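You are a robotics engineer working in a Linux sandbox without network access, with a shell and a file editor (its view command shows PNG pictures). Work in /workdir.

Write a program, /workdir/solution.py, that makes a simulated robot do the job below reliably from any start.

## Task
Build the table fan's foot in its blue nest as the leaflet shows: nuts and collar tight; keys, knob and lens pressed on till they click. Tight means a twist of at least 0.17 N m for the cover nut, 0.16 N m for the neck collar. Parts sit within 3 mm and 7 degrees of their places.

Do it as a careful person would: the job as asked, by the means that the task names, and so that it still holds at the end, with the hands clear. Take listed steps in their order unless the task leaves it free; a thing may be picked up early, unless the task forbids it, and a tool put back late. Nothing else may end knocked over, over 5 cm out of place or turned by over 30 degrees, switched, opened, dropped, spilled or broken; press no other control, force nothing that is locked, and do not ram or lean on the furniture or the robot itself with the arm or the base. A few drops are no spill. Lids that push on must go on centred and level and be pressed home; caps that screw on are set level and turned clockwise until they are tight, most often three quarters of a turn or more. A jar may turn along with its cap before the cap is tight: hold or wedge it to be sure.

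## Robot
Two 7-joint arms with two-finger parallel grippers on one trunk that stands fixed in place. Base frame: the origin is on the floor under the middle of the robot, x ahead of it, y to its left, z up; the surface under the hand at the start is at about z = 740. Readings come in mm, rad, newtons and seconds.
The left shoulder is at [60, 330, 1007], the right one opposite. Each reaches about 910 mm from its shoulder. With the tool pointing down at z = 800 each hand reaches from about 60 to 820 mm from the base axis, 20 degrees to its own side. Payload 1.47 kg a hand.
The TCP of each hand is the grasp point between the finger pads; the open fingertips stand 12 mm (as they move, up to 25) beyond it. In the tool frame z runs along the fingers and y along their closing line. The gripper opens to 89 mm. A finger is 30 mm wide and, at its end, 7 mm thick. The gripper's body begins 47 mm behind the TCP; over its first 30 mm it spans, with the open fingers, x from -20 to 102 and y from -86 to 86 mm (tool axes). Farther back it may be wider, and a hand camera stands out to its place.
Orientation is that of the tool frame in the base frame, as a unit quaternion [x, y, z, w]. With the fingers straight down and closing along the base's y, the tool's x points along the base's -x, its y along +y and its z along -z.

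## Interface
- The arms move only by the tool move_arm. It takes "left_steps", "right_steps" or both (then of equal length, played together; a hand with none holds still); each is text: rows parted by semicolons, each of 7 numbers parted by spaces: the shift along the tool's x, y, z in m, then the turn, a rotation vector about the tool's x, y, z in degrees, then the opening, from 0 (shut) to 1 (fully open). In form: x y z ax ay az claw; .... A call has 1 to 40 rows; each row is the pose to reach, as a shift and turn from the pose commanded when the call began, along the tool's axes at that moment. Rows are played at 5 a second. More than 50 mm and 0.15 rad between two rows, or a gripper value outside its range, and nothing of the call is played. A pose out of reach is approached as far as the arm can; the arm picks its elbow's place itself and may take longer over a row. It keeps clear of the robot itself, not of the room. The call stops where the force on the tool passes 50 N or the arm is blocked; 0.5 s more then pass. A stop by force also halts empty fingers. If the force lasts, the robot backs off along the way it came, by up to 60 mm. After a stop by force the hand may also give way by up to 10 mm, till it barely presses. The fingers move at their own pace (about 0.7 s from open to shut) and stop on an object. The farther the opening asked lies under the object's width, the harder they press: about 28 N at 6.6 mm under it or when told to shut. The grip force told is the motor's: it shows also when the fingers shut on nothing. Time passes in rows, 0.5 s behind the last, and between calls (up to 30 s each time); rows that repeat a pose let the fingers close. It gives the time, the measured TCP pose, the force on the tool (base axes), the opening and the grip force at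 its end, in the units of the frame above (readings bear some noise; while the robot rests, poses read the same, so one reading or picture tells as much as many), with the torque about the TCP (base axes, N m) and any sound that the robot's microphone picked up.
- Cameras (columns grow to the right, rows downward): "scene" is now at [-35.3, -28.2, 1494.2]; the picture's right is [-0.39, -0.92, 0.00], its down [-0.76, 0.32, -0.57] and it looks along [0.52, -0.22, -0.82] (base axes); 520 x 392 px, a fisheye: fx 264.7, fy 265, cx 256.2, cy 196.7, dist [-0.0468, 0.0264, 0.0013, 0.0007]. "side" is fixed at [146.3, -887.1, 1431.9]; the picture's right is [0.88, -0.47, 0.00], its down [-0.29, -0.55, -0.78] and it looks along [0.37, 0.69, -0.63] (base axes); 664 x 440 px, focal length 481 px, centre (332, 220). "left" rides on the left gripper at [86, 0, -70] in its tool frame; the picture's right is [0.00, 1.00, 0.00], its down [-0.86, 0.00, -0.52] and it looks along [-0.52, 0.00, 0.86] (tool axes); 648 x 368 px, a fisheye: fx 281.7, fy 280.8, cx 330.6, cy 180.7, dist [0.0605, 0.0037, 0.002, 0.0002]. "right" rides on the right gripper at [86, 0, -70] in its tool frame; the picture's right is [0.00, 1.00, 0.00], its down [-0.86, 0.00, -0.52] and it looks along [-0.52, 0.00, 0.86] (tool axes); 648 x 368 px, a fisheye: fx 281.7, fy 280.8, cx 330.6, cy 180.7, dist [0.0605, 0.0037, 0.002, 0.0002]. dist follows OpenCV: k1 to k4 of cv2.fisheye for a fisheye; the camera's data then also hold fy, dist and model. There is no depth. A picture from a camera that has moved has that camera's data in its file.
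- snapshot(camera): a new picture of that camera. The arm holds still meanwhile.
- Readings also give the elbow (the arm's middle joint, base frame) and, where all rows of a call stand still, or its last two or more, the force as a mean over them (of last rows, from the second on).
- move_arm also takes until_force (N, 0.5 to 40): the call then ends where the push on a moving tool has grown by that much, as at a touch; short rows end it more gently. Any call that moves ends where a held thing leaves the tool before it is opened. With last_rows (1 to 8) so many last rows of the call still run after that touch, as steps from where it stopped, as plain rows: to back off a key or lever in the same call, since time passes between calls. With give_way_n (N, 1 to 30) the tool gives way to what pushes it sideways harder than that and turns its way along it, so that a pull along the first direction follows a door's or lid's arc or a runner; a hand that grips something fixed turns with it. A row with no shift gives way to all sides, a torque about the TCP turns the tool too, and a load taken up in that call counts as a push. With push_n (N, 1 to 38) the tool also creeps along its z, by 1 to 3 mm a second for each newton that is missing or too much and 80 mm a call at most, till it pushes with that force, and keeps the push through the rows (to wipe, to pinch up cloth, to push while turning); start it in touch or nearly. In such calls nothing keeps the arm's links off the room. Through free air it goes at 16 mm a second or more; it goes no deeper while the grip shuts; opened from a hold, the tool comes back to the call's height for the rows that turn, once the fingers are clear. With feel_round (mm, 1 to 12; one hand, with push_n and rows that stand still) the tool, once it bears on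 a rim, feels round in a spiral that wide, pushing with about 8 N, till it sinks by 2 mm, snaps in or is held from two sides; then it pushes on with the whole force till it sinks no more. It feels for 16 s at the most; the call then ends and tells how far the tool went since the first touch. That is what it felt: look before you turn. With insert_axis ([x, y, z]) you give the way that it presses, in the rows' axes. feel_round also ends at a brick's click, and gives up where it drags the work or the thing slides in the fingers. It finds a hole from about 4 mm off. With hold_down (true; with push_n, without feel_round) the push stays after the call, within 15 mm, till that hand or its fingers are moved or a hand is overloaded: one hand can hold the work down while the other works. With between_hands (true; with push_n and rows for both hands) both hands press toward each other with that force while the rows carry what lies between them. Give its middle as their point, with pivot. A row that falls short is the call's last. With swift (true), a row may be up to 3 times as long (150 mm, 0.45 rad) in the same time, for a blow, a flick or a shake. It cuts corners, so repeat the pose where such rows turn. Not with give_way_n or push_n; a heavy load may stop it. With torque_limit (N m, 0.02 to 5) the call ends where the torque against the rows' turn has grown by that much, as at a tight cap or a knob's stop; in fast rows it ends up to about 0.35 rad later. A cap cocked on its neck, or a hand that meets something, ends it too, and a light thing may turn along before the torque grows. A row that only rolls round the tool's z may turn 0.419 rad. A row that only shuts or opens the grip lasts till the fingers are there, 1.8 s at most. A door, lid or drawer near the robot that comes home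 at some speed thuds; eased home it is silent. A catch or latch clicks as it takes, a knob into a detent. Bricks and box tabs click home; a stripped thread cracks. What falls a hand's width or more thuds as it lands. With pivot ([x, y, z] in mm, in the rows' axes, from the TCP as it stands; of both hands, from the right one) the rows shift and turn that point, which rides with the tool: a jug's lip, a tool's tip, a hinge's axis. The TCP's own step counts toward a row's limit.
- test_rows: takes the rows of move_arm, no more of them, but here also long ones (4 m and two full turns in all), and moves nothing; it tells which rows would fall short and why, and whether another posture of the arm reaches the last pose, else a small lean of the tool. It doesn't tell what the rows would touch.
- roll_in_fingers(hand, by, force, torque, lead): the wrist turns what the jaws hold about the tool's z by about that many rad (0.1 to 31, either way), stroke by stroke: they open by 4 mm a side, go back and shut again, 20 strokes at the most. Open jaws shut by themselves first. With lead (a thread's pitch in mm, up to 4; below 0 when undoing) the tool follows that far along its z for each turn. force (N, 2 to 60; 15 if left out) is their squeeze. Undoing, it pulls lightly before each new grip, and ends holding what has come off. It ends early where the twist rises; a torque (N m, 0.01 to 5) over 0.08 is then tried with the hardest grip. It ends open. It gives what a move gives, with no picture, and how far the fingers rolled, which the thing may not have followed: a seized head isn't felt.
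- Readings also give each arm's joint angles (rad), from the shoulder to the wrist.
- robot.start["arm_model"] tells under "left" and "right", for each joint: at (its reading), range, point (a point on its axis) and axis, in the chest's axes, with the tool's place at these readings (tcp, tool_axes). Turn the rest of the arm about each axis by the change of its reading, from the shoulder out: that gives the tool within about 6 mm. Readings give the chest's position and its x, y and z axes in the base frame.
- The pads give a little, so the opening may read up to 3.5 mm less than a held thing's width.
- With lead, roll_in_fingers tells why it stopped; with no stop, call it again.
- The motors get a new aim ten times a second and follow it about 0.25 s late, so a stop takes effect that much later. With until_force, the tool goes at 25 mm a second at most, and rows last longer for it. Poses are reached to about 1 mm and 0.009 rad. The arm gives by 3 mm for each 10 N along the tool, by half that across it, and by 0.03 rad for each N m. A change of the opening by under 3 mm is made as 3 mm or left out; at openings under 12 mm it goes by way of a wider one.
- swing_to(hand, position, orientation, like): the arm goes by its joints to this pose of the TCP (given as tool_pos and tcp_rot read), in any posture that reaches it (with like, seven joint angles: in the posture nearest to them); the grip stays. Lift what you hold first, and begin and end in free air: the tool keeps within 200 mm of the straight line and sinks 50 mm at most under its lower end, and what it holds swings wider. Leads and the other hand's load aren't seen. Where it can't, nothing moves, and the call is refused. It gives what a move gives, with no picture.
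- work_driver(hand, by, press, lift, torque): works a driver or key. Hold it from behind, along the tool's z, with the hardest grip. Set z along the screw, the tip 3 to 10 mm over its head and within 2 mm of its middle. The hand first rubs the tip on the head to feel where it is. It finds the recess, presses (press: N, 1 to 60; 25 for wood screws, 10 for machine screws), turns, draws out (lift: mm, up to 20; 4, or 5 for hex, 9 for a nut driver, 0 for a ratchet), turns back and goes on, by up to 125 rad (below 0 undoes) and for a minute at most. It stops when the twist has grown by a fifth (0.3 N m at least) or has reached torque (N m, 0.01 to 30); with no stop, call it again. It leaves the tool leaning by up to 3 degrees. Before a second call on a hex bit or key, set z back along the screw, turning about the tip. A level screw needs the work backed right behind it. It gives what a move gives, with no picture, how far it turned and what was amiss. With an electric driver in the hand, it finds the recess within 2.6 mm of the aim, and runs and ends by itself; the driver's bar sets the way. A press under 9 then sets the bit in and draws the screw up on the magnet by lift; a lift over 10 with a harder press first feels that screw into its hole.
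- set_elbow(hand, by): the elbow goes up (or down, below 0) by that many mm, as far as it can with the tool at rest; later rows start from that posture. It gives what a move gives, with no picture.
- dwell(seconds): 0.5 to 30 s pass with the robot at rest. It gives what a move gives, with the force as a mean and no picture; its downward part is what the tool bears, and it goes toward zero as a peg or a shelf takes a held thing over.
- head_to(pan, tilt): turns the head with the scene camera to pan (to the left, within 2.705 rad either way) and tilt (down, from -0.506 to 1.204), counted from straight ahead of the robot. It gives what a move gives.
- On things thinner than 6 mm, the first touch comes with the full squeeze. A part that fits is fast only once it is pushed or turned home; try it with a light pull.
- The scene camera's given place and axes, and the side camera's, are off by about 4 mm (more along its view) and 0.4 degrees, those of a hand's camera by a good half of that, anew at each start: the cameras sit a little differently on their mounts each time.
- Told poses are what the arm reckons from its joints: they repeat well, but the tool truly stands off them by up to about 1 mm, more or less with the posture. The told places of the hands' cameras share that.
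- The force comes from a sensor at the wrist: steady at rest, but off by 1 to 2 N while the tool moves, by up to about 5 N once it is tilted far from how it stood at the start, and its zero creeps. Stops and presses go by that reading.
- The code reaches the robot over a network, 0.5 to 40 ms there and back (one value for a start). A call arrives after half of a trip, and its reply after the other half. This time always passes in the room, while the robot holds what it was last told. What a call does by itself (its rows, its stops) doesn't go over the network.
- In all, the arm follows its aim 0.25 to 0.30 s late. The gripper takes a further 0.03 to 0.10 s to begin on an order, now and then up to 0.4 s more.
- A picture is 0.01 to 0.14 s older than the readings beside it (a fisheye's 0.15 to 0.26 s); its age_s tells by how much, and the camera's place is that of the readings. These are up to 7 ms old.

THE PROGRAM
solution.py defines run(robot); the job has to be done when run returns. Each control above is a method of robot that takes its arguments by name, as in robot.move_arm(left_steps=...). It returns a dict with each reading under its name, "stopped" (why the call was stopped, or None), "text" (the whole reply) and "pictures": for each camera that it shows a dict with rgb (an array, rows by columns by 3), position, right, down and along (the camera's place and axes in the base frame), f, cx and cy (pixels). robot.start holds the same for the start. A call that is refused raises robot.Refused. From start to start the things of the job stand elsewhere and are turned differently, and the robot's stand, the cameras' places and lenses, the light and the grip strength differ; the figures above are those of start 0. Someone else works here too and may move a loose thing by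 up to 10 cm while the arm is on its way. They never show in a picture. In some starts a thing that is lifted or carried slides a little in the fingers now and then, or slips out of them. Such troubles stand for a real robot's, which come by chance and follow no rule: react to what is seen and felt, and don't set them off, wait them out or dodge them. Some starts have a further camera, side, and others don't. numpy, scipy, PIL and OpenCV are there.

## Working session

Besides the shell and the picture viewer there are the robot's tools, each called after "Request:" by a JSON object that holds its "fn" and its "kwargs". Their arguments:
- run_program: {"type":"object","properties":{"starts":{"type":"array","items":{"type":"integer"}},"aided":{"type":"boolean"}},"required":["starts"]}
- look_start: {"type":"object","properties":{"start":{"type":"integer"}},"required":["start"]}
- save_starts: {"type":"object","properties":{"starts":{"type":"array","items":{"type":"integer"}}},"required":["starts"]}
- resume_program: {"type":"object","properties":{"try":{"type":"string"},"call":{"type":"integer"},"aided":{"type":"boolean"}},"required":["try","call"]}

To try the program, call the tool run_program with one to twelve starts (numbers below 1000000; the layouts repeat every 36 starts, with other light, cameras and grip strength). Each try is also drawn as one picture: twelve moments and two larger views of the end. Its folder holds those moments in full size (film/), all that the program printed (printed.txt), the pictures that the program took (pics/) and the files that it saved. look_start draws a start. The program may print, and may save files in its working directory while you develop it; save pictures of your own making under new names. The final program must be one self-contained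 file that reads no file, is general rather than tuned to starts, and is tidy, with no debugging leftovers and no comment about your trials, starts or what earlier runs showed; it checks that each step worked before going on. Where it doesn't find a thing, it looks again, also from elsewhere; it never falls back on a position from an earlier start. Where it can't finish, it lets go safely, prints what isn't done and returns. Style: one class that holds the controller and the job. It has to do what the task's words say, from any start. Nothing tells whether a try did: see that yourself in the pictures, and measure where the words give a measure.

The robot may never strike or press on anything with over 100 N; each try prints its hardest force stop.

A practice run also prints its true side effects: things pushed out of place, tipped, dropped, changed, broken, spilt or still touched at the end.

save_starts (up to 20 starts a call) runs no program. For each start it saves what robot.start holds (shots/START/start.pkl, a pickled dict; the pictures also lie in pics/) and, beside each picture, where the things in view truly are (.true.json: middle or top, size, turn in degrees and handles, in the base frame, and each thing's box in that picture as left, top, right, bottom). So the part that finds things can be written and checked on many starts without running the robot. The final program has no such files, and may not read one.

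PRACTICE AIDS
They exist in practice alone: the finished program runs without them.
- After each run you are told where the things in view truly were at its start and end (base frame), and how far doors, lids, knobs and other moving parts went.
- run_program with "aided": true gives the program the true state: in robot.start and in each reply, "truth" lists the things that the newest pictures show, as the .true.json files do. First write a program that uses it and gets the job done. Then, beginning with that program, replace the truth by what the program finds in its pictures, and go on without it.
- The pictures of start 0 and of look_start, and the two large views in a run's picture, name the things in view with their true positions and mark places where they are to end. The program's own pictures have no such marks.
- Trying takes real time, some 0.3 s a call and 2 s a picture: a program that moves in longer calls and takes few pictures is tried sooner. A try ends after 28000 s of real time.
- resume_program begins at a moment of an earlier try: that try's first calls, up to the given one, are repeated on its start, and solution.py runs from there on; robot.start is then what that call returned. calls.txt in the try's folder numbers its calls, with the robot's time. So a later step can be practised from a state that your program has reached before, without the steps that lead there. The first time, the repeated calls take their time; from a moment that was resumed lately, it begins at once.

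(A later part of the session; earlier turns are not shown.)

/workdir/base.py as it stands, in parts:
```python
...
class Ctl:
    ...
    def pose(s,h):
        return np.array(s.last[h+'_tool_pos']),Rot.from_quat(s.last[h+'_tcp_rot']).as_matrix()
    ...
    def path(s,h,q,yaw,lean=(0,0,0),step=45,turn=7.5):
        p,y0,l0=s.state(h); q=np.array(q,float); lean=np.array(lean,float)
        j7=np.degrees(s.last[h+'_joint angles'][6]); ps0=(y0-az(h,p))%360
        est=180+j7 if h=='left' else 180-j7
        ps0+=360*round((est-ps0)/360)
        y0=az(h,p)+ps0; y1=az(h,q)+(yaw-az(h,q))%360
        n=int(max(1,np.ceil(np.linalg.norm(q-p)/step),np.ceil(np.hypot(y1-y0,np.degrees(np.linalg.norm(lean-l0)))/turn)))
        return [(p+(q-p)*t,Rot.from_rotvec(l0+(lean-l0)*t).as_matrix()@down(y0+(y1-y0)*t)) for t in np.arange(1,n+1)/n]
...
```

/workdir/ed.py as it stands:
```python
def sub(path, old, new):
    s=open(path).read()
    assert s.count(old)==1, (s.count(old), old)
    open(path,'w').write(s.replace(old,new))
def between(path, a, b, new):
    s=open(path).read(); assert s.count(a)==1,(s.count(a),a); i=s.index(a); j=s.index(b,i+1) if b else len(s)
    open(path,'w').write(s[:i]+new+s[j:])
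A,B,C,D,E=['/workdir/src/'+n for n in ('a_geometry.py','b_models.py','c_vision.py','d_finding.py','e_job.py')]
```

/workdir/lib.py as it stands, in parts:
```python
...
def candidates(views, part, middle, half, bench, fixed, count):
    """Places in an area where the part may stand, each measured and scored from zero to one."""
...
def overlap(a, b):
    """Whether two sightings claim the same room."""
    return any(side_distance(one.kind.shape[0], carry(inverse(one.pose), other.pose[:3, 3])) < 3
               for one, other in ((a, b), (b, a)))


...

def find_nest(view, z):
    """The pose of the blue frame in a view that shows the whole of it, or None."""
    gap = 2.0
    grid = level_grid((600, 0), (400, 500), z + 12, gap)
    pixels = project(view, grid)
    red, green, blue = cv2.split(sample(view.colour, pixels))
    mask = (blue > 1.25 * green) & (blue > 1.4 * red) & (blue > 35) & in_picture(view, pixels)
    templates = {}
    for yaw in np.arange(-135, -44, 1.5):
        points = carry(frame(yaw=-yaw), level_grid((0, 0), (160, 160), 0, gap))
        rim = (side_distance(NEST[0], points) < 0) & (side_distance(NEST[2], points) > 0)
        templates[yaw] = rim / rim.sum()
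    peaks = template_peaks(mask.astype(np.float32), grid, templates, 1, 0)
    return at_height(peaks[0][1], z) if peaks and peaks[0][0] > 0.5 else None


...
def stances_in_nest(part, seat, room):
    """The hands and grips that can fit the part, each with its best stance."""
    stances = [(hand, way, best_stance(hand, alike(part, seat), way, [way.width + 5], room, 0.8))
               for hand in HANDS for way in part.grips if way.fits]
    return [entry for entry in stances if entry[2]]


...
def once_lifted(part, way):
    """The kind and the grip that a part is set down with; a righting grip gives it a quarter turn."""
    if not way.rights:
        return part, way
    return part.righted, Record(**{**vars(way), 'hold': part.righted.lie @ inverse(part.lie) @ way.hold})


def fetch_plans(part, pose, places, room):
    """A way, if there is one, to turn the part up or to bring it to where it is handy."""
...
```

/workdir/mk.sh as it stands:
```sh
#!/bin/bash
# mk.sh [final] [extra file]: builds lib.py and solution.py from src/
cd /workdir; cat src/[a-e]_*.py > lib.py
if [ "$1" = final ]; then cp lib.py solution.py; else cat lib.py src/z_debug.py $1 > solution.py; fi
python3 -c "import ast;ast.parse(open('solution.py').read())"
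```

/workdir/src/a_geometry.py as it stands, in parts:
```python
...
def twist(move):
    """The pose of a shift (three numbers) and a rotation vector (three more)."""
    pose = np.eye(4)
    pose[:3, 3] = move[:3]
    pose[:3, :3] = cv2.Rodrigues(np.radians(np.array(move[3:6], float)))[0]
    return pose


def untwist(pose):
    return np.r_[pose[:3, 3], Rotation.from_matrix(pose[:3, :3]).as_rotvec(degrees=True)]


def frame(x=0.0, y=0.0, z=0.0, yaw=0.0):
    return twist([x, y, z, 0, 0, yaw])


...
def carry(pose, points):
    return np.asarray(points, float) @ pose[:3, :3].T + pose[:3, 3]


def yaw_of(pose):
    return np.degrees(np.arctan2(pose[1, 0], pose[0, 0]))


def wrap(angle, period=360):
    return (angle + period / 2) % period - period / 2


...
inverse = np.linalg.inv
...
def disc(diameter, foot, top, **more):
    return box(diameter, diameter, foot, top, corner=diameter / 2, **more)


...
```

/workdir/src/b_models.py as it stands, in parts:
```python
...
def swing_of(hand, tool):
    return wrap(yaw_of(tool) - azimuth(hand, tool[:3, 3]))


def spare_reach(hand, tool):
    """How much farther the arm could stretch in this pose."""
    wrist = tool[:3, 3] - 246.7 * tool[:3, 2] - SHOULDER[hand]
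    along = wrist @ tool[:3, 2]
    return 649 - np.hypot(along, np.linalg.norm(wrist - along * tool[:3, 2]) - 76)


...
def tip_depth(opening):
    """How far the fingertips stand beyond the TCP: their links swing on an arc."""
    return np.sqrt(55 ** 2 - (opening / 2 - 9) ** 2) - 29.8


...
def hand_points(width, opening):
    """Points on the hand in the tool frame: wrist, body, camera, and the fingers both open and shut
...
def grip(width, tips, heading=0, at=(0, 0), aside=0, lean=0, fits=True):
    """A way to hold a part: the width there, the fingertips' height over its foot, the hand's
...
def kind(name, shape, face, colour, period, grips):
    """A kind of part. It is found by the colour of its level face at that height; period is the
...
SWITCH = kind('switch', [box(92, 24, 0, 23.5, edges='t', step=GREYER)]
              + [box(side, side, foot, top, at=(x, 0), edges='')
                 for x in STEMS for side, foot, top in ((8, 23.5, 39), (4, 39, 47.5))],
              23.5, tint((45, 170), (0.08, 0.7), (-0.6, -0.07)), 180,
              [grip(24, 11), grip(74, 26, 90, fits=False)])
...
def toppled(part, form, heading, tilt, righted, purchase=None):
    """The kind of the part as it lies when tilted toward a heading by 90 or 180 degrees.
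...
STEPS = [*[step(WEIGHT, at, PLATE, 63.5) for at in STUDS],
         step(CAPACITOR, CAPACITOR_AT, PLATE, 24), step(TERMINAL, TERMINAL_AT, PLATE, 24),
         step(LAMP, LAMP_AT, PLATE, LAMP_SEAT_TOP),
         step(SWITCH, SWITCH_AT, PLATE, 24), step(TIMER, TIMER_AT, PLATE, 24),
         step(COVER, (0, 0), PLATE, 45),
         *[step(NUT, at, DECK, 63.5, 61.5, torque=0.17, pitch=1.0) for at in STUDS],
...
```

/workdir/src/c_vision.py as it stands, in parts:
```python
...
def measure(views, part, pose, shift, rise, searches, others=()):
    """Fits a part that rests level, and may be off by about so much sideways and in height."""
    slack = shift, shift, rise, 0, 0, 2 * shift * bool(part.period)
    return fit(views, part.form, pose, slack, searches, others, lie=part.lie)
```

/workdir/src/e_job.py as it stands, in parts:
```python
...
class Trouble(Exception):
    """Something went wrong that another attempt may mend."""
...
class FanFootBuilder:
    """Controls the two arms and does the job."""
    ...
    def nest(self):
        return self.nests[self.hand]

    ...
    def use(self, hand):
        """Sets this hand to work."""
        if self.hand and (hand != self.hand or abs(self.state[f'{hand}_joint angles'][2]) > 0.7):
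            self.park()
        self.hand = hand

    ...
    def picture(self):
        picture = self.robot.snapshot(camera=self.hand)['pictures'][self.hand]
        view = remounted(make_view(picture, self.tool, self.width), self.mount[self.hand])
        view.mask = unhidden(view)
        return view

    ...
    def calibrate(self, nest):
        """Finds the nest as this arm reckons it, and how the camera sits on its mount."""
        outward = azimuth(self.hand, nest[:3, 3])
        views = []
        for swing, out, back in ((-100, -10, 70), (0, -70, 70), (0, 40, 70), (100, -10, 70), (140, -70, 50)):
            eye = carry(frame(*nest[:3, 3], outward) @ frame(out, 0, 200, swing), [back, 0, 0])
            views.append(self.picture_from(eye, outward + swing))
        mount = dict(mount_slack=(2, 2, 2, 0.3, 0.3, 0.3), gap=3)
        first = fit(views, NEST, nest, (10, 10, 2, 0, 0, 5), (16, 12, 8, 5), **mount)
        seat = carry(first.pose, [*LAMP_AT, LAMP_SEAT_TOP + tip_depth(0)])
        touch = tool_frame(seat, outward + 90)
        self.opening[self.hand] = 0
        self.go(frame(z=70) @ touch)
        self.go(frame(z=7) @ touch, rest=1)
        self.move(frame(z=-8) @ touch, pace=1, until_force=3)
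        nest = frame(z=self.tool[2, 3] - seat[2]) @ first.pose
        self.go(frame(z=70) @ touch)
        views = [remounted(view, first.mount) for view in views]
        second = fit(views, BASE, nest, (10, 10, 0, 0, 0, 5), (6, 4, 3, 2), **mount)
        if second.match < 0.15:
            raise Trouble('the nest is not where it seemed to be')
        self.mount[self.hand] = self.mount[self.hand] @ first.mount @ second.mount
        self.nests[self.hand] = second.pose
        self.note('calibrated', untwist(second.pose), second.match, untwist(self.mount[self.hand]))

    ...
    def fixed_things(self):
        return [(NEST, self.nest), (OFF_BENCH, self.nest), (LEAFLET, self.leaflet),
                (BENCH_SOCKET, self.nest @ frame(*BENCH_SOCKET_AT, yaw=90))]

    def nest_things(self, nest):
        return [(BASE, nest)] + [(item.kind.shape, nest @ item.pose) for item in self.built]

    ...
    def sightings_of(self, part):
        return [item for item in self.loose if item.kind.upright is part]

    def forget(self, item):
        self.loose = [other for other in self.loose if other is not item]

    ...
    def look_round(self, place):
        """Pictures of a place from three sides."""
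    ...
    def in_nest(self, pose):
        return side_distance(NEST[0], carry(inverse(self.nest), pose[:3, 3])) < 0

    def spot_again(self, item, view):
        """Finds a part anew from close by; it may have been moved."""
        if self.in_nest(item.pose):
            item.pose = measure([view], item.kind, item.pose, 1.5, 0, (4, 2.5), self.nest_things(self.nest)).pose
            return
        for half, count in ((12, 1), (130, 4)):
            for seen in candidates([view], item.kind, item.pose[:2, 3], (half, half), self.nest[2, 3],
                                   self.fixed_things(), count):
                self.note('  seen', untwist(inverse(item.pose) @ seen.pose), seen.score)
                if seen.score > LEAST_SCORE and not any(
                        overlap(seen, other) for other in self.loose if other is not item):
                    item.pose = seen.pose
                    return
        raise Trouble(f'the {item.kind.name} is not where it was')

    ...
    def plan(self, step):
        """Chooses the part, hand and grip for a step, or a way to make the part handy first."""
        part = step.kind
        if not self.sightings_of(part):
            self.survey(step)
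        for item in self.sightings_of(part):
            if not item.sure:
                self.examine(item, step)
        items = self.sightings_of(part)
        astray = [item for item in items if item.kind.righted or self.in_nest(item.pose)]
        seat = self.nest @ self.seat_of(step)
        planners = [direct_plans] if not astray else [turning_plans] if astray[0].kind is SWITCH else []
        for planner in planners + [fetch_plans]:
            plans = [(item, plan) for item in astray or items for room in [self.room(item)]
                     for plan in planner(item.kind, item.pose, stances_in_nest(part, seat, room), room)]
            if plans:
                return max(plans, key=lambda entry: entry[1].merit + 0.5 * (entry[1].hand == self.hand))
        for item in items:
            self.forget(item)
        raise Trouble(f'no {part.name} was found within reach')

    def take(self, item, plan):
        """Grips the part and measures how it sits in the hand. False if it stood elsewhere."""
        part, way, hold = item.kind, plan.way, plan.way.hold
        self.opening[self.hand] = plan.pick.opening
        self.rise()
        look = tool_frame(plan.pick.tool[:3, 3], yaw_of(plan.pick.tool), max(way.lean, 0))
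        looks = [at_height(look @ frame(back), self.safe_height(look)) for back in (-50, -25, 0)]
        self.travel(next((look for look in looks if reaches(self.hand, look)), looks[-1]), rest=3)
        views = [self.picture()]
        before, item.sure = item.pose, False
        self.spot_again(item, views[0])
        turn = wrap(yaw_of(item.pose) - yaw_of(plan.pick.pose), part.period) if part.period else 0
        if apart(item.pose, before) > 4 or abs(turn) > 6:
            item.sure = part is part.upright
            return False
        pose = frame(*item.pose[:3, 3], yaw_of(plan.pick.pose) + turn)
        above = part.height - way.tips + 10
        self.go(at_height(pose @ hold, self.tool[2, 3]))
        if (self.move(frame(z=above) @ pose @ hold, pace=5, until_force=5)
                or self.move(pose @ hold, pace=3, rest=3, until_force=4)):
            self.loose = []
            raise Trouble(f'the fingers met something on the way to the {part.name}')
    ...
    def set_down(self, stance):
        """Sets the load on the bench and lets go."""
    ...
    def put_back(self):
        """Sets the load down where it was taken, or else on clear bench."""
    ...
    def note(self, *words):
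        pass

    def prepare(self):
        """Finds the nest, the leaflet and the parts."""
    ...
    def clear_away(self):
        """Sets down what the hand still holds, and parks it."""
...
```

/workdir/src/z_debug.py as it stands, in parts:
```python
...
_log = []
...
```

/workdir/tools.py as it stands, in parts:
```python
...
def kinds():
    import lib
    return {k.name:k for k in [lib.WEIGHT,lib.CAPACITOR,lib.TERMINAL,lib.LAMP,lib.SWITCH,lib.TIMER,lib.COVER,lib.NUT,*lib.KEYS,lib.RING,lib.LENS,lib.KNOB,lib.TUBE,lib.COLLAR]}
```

```bash
cd /workdir && cat > tmp/e3.py <<'E'
import sys; sys.path.insert(0,'/workdir')
from ed import *
sub(E,"second.match < 0.15","second.match < 0.3")
sub(E,'''        if self.in_nest(item.pose):
            item.pose = measure([view], item.kind, item.pose, 1.5, 0, (4, 2.5), self.nest_things(self.nest)).pose
            return
''','')
sub(E,'''        self.spot_again(item, views[0])
''','''        if not self.astray(item):
            self.spot_again(item, views[0])
''')
sub(E,"item.sure = part is part.upright","item.sure = True")
sub(E,"if item.kind.righted or self.in_nest(item.pose)]","if self.astray(item)]")
sub(E,'''    def spot_again''','''    def astray(self, item):
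        """Whether a loose part does not simply stand on the bench."""
        return item.kind.righted is not None or self.in_nest(item.pose)

    def spot_again''')
sub(D,"def find_nest",'''def recognise(views, step, place, room, others):
    """The sighting of the step's part near a place, in whichever posture, or None."""
    fixed = [thing for thing in room.things[:4]]
    seen = [item for posture in step.kind.postures
            for item in candidates(views, posture, place[:2, 3], (130, 130), room.nest[2, 3], fixed, 3)
            if item.score > 0.1 and not any(overlap(item, other) for other in others)]
    return max(seen, key=lambda item: item.score, default=None)


def find_nest''')
E
python3 tmp/e3.py; cat > tmp/x7.py <<'E'
# tumbling practice: topple parts on purpose, look at them, and turn them up again
def _variant(part, lying, heading, tilt, righted):
    k = toppled(part, lying.form, heading, tilt, righted); part.postures.pop()
    return k
def _look(self, item, label, flip=False):
    self.forget(item)
    views = self.look_round(item.pose[:3, 3])
    for m in _log[-3:]: m['label'] = label; m['expect'] = item.pose; m['part'] = item.kind.name
    seen = [s for s in candidates(views, item.kind, item.pose[:2, 3], (70, 70), self.nest[2, 3], self.fixed_things(), 2) if not any(overlap(s, o) for o in self.loose)]
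    if item.kind.period == 360: seen = [s for s in seen if abs(wrap(yaw_of(s.pose) - yaw_of(item.pose))) < 90]
    if seen:
        self.note('  LOOK', item.kind.name, label, untwist(inverse(item.pose) @ seen[0].pose), seen[0].score)
    if not seen or seen[0].score < 0.04:
        self.loose.append(Record(kind=Record(**{**vars(item.kind), 'shape': [disc(80, 0, 26)], 'upright': None}), pose=item.pose, sure=True))
        raise Trouble('lost ' + item.kind.name)
    self.loose.append(seen[0])
    return seen[0]
def _turn(self, item, step):
    for _ in range(4):
        room = self.room(item); before = item.kind
        places = stances_in_nest(step.kind, self.nest @ step.seat, room)
        t = _time.process_time()
        plans = fetch_plans(item.kind, item.pose, places, room)
        if not plans: raise Trouble('no plan')
        plan = plans[0]
        self.note('TURN', item.kind.name, plan.hand, plan.way.width, plan.way.lean, plan.way.rights, untwist(item.pose), swing_of(plan.hand, plan.pick.tool), spare_reach(plan.hand, plan.pick.tool), swing_of(plan.hand, plan.place.tool), spare_reach(plan.hand, plan.place.tool), _time.process_time() - t)
        self.use(plan.hand)
        self.take(item, plan); self.set_down(plan.place)
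        item = self.loose[-1]
        if plan.way.rights: return item
    raise Trouble('never turned')
def _build(self):
    self.prepare()
    seed = int(abs(self.robot.start['left_tool_pos'][0]) * 10) % 4
    seed = int(round(self.nest[0, 3] + self.nest[1, 3])) % 4
    todo = [(8, 0), (10 + seed, 0), (10 + (seed + 1) % 4, 1), (17, 0)] + [[(2, 0), (3, 0), (4, 0), (15, 0), (6, 0)], [(2, 1), (5, 0), (16, 0), (18, 0), (4, 0)]][seed % 2]
    for index, side in todo:
        step = STEPS[index]; part = step.kind
        try:
            item = self.sightings_of(part)[0]
            S = part.postures[1 + side]; heading = round(-yaw_of(twist([0, 0, 0, 0, -90, 0]) @ S.lie))
            I = next((k for k in part.postures if k.righted is S), None)
            item = _look(self, item, 0)
            I2 = I and _variant(part, S, heading, -180, S)
            M = _variant(part, S, heading, -90, I2 or part)
            U = _variant(part, S, heading, 0, M)
            if part is SWITCH:
                U.grips = [grip(74, 25, 180, (6.5, 0), -15, 55, False)]; U.grips[0].rights = True
                M.grips = S.grips
                U.grips.append(grip(24, 11, 90, fits=False))
            U.period = part.period; U.form, U.lie = part.form, frame(yaw=-heading)
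            item.kind, item.pose = U, item.pose @ frame(yaw=heading)
            item = _turn(self, item, step)
            item.kind, item.pose = S, item.pose @ frame(yaw=180)
            item = _look(self, item, 1 + side)
            if I:
                item.kind, item.pose = M, item.pose @ frame(yaw=180)
                M.grips += [grip(S.grips[1].width, 1.5, 0, S.grips[1].at, 15, -35, False)][:0]
                item = _turn(self, item, step)
                item.kind = I
                item = _look(self, item, len(part.postures) - 1)
                item = _look(self, _turn(self, item, step), 1 + side)
            item = _look(self, _turn(self, item, step), 0)
        except (Trouble, IndexError, self.robot.Refused) as trouble:
            self.note('TROUBLE', trouble); self.picture()
            try:
                if self.load: self.put_back()
            except Trouble: pass
    self.clear_away()
FanFootBuilder.build = _build
E
./mk.sh tmp/x7.py; cat > tmp/t10.py <<'E'
import sys,time; sys.path.insert(0,'/workdir')
from tools import *; from lib import *
K=kinds()
for n,k in K.items():
    for p in k.postures[1:]:
        if 'key' in n and 'red' not in n: continue
        print(n,[np.r_[2*q.half,q.foot,q.top,q.at].round(1).tolist() for q in p.shape[:2]],p.period,[(w.width,w.lean,np.round(w.at[0],1)) for w in p.grips])
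        for w in p.grips:
            if w.rights:
                r,w2=once_lifted(p,w); tips=[[a,0,tip_depth(w.width)] for a in (-15,15)]
                P=hand_points(w.width,min(89,w.width+16))
                print('    ',w.lean,carry(w.hold,tips)[:,[0,2]].round(1).tolist(),'->',carry(w2.hold,tips)[:,2].round(1),round(np.degrees(np.arcsin(w2.hold[2,0]))), 'low body',carry(w.hold,P[P[:,2]<-40])[:,2].min().round(),carry(w2.hold,P[P[:,2]<-40])[:,2].min().round())
E
python3 tmp/t10.py
```

```text
capacitor [[26.0, 38.0, 0.0, 20.0, 0.0, 0.0], [6.0, 5.0, 9.5, 10.5, 16.0, 12.0]] 360 [(np.float64(38.0), 55, np.float64(2.2)), (np.float64(38.0), -35, np.float64(9.6)), (np.float64(38.0), 0, np.int64(0)), (np.float64(26.0), 0, np.int64(0))]
     55 [[2.2, 1.5], [-15.0, 26.1]] -> [15.2 -2. ] -35 low body 30.0 6.0
     -35 [[-15.0, 18.7], [9.6, 1.5]] -> [-2.  22.6] 55 low body 10.0 26.0
capacitor [[26.0, 20.0, 0.0, 38.0, -0.0, 0.0], [6.0, 1.0, 28.5, 33.5, 16.0, 0.0]] 360 [(np.float64(20.0), 55, np.float64(2.2)), (np.float64(20.0), -35, np.float64(9.6)), (np.float64(20.0), 0, np.int64(0)), (np.float64(26.0), 0, np.int64(0))]
     55 [[2.2, 1.5], [-15.0, 26.1]] -> [15.2 -2. ] -35 low body 30.0 7.0
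     -35 [[-15.0, 18.7], [9.6, 1.5]] -> [-2.  22.6] 55 low body 11.0 27.0
terminal block [[18.0, 36.0, 0.0, 14.0, 0.0, 0.0]] 360 [(np.float64(36.0), 55, np.float64(2.2)), (np.float64(36.0), -35, np.float64(9.6)), (np.float64(36.0), 0, np.int64(0)), (np.float64(18.0), 0, np.int64(0))]
     55 [[2.2, 1.5], [-15.0, 26.1]] -> [11.2 -6. ] -35 low body 30.0 3.0
     -35 [[-15.0, 18.7], [9.6, 1.5]] -> [-6.  18.6] 55 low body 10.0 22.0
terminal block [[14.0, 36.0, 0.0, 18.0, 0.0, 0.0]] 180 [(np.float64(36.0), 55, np.float64(4.2)), (np.float64(36.0), 0, np.int64(0)), (np.float64(14.0), 0, np.int64(0))]
     55 [[4.2, 1.5], [-13.0, 26.1]] -> [11.2 -6. ] -35 low body 30.0 3.0
lamp [[31.0, 12.0, 0.0, 12.0, 0.0, 0.0], [14.0, 8.0, 2.0, 10.0, 22.5, 0.0]] 360 [(np.float64(12.0), 55, np.float64(2.2)), (np.float64(12.0), -35, np.float64(9.6)), (np.float64(12.0), 0, np.int64(0)), (np.float64(31.0), 0, np.int64(0))]
     55 [[2.2, 1.5], [-15.0, 26.1]] -> [17.7  0.5] -35 low body 30.0 10.0
     -35 [[-15.0, 18.7], [9.6, 1.5]] -> [ 0.5 25.1] 55 low body 11.0 29.0
switch [[23.5, 92.0, 0.0, 24.0, 0.0, 0.0], [15.5, 8.0, 8.0, 16.0, 19.5, 33.0]] 360 [(74, 55, np.float64(30.5)), (74, -35, np.float64(37.8)), (np.float64(23.5), 0, np.int64(0))]
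     55 [[30.5, 1.5], [13.2, 26.1]] -> [42.2 25. ] -35 low body 26.0 28.0
     -35 [[13.3, 18.7], [37.8, 1.5]] -> [25.  49.6] 55 low body 4.0 49.0
timer [[26.0, 40.0, 0.0, 40.0, -0.0, 0.0], [18.5, 9.0, 15.5, 24.5, 22.2, 0.0]] 360 [(np.float64(40.0), 55, np.float64(2.2)), (np.float64(40.0), -35, np.float64(9.6)), (np.float64(40.0), 0, np.int64(0)), (np.float64(26.0), 0, np.int64(0))]
     55 [[2.2, 1.5], [-15.0, 26.1]] -> [15.2 -2. ] -35 low body 30.0 6.0
     -35 [[-15.0, 18.7], [9.6, 1.5]] -> [-2.  22.6] 55 low body 10.0 26.0
nut [[8.0, 23.0, 0.0, 23.0, -0.0, 0.0], [4.0, 14.0, 4.5, 18.5, -6.0, 0.0]] 360 [(np.float64(23.0), 55, np.float64(3.2)), (np.float64(23.0), -35, np.float64(10.6)), (np.float64(23.0), 0, np.int64(0)), (np.float64(8.0), 0, np.int64(0))]
     55 [[3.2, 1.5], [-14.0, 26.1]] -> [11.2 -6. ] -35 low body 30.0 3.0
     -35 [[-14.0, 18.7], [10.6, 1.5]] -> [-6.  18.6] 55 low body 11.0 23.0
nut [[23.0, 23.0, 0.0, 8.0, 0.0, 0.0], [14.0, 14.0, 8.0, 12.0, -0.0, 0.0]] 0 [(np.float64(23.0), 55, np.float64(2.2)), (np.float64(23.0), 0, np.int64(0)), (np.float64(23.0), 0, np.int64(0))]
     55 [[2.2, 1.5], [-15.0, 26.1]] -> [13.7 -3.5] -35 low body 30.0 6.0
red key [[13.5, 23.7, 0.0, 18.7, -0.0, 0.0]] 360 [(np.float64(23.7), 55, np.float64(4.5)), (np.float64(23.7), -35, np.float64(11.8)), (np.float64(23.7), 0, np.int64(0)), (np.float64(13.5), 0, np.int64(0))]
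     55 [[4.5, 1.5], [-12.8, 26.1]] -> [11.2 -6. ] -35 low body 30.0 3.0
     -35 [[-12.8, 18.7], [11.8, 1.5]] -> [-6.  18.6] 55 low body 11.0 23.0
red key [[13.5, 18.7, 0.0, 23.7, -0.0, 0.0]] 360 [(np.float64(18.7), 55, np.float64(4.5)), (np.float64(18.7), -35, np.float64(11.8)), (np.float64(18.7), 0, np.int64(0)), (np.float64(13.5), 0, np.int64(0))]
     55 [[4.5, 1.5], [-12.8, 26.1]] -> [11.2 -6. ] -35 low body 30.0 3.0
     -35 [[-12.7, 18.7], [11.8, 1.5]] -> [-6.  18.6] 55 low body 11.0 23.0
red key [[18.7, 23.7, 0.0, 13.5, 0.0, 0.0]] 180 [(np.float64(23.7), 55, np.float64(2.2)), (np.float64(23.7), 0, np.int64(0)), (np.float64(18.699999999999996), 0, np.int64(0))]
     55 [[2.2, 1.5], [-15.0, 26.1]] -> [11.6 -5.6] -35 low body 30.0 4.0
lens [[11.0, 15.0, 0.0, 15.0, -0.0, 0.0]] 360 [(np.float64(15.0), 55, np.float64(5.7)), (np.float64(15.0), -35, np.float64(13.1)), (np.float64(15.0), 0, np.int64(0)), (np.float64(11.0), 0, np.int64(0))]
     55 [[5.7, 1.5], [-11.5, 26.1]] -> [11.2 -6. ] -35 low body 30.0 3.0
     -35 [[-11.5, 18.7], [13.1, 1.5]] -> [-6.  18.6] 55 low body 11.0 23.0
lens [[15.0, 15.0, 0.0, 11.0, 0.0, 0.0]] 0 [(np.float64(15.0), 55, np.float64(3.7)), (np.float64(15.0), 0, np.int64(0)), (np.float64(14.999999999999998), 0, np.int64(0))]
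     55 [[3.7, 1.5], [-13.5, 26.1]] -> [11.2 -6. ] -35 low body 30.0 3.0
knob [[15.5, 28.0, 0.0, 28.0, -0.0, 0.0]] 360 [(np.float64(28.0), 55, np.float64(3.5)), (np.float64(28.0), -35, np.float64(10.8)), (np.float64(28.0), 0, np.int64(0)), (np.float64(15.5), 0, np.int64(0))]
     55 [[3.5, 1.5], [-13.7, 26.1]] -> [11.2 -6. ] -35 low body 30.0 3.0
     -35 [[-13.7, 18.7], [10.8, 1.5]] -> [-6.  18.6] 55 low body 11.0 23.0
knob [[28.0, 28.0, 0.0, 15.5, 0.0, 0.0]] 0 [(np.float64(28.0), 55, np.float64(2.2)), (np.float64(28.0), 0, np.int64(0)), (np.float64(28.0), 0, np.int64(0))]
     55 [[2.2, 1.5], [-15.0, 26.1]] -> [16.2 -1. ] -35 low body 30.0 8.0
tube [[70.0, 25.0, 0.0, 25.0, 0.0, 0.0]] 360 [(np.float64(25.0), 55, np.float64(2.2)), (np.float64(25.0), -35, np.float64(9.6)), (np.float64(25.0), 0, np.int64(0)), (np.float64(70.0), 0, np.int64(0))]
     55 [[2.2, 1.5], [-15.0, 26.1]] -> [37.2 20. ] -35 low body 30.0 29.0
     -35 [[-15.0, 18.7], [9.6, 1.5]] -> [20.  44.6] 55 low body 11.0 49.0
collar [[16.0, 44.0, 0.0, 44.0, 0.0, 0.0]] 360 [(np.float64(44.0), 55, np.float64(3.2)), (np.float64(44.0), -35, np.float64(10.6)), (np.float64(44.0), 0, np.int64(0)), (np.float64(16.0), 0, np.int64(0))]
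     55 [[3.2, 1.5], [-14.0, 26.1]] -> [11.2 -6. ] -35 low body 29.0 2.0
     -35 [[-14.0, 18.7], [10.6, 1.5]] -> [-6.  18.6] 55 low body 9.0 22.0
collar [[44.0, 44.0, 0.0, 16.0, 0.0, 0.0]] 0 [(np.float64(44.0), 55, np.float64(2.2)), (np.float64(44.0), 0, np.int64(0)), (np.float64(44.0), 0, np.int64(0))]
     55 [[2.2, 1.5], [-15.0, 26.1]] -> [24.2  7. ] -35 low body 29.0 15.0
```

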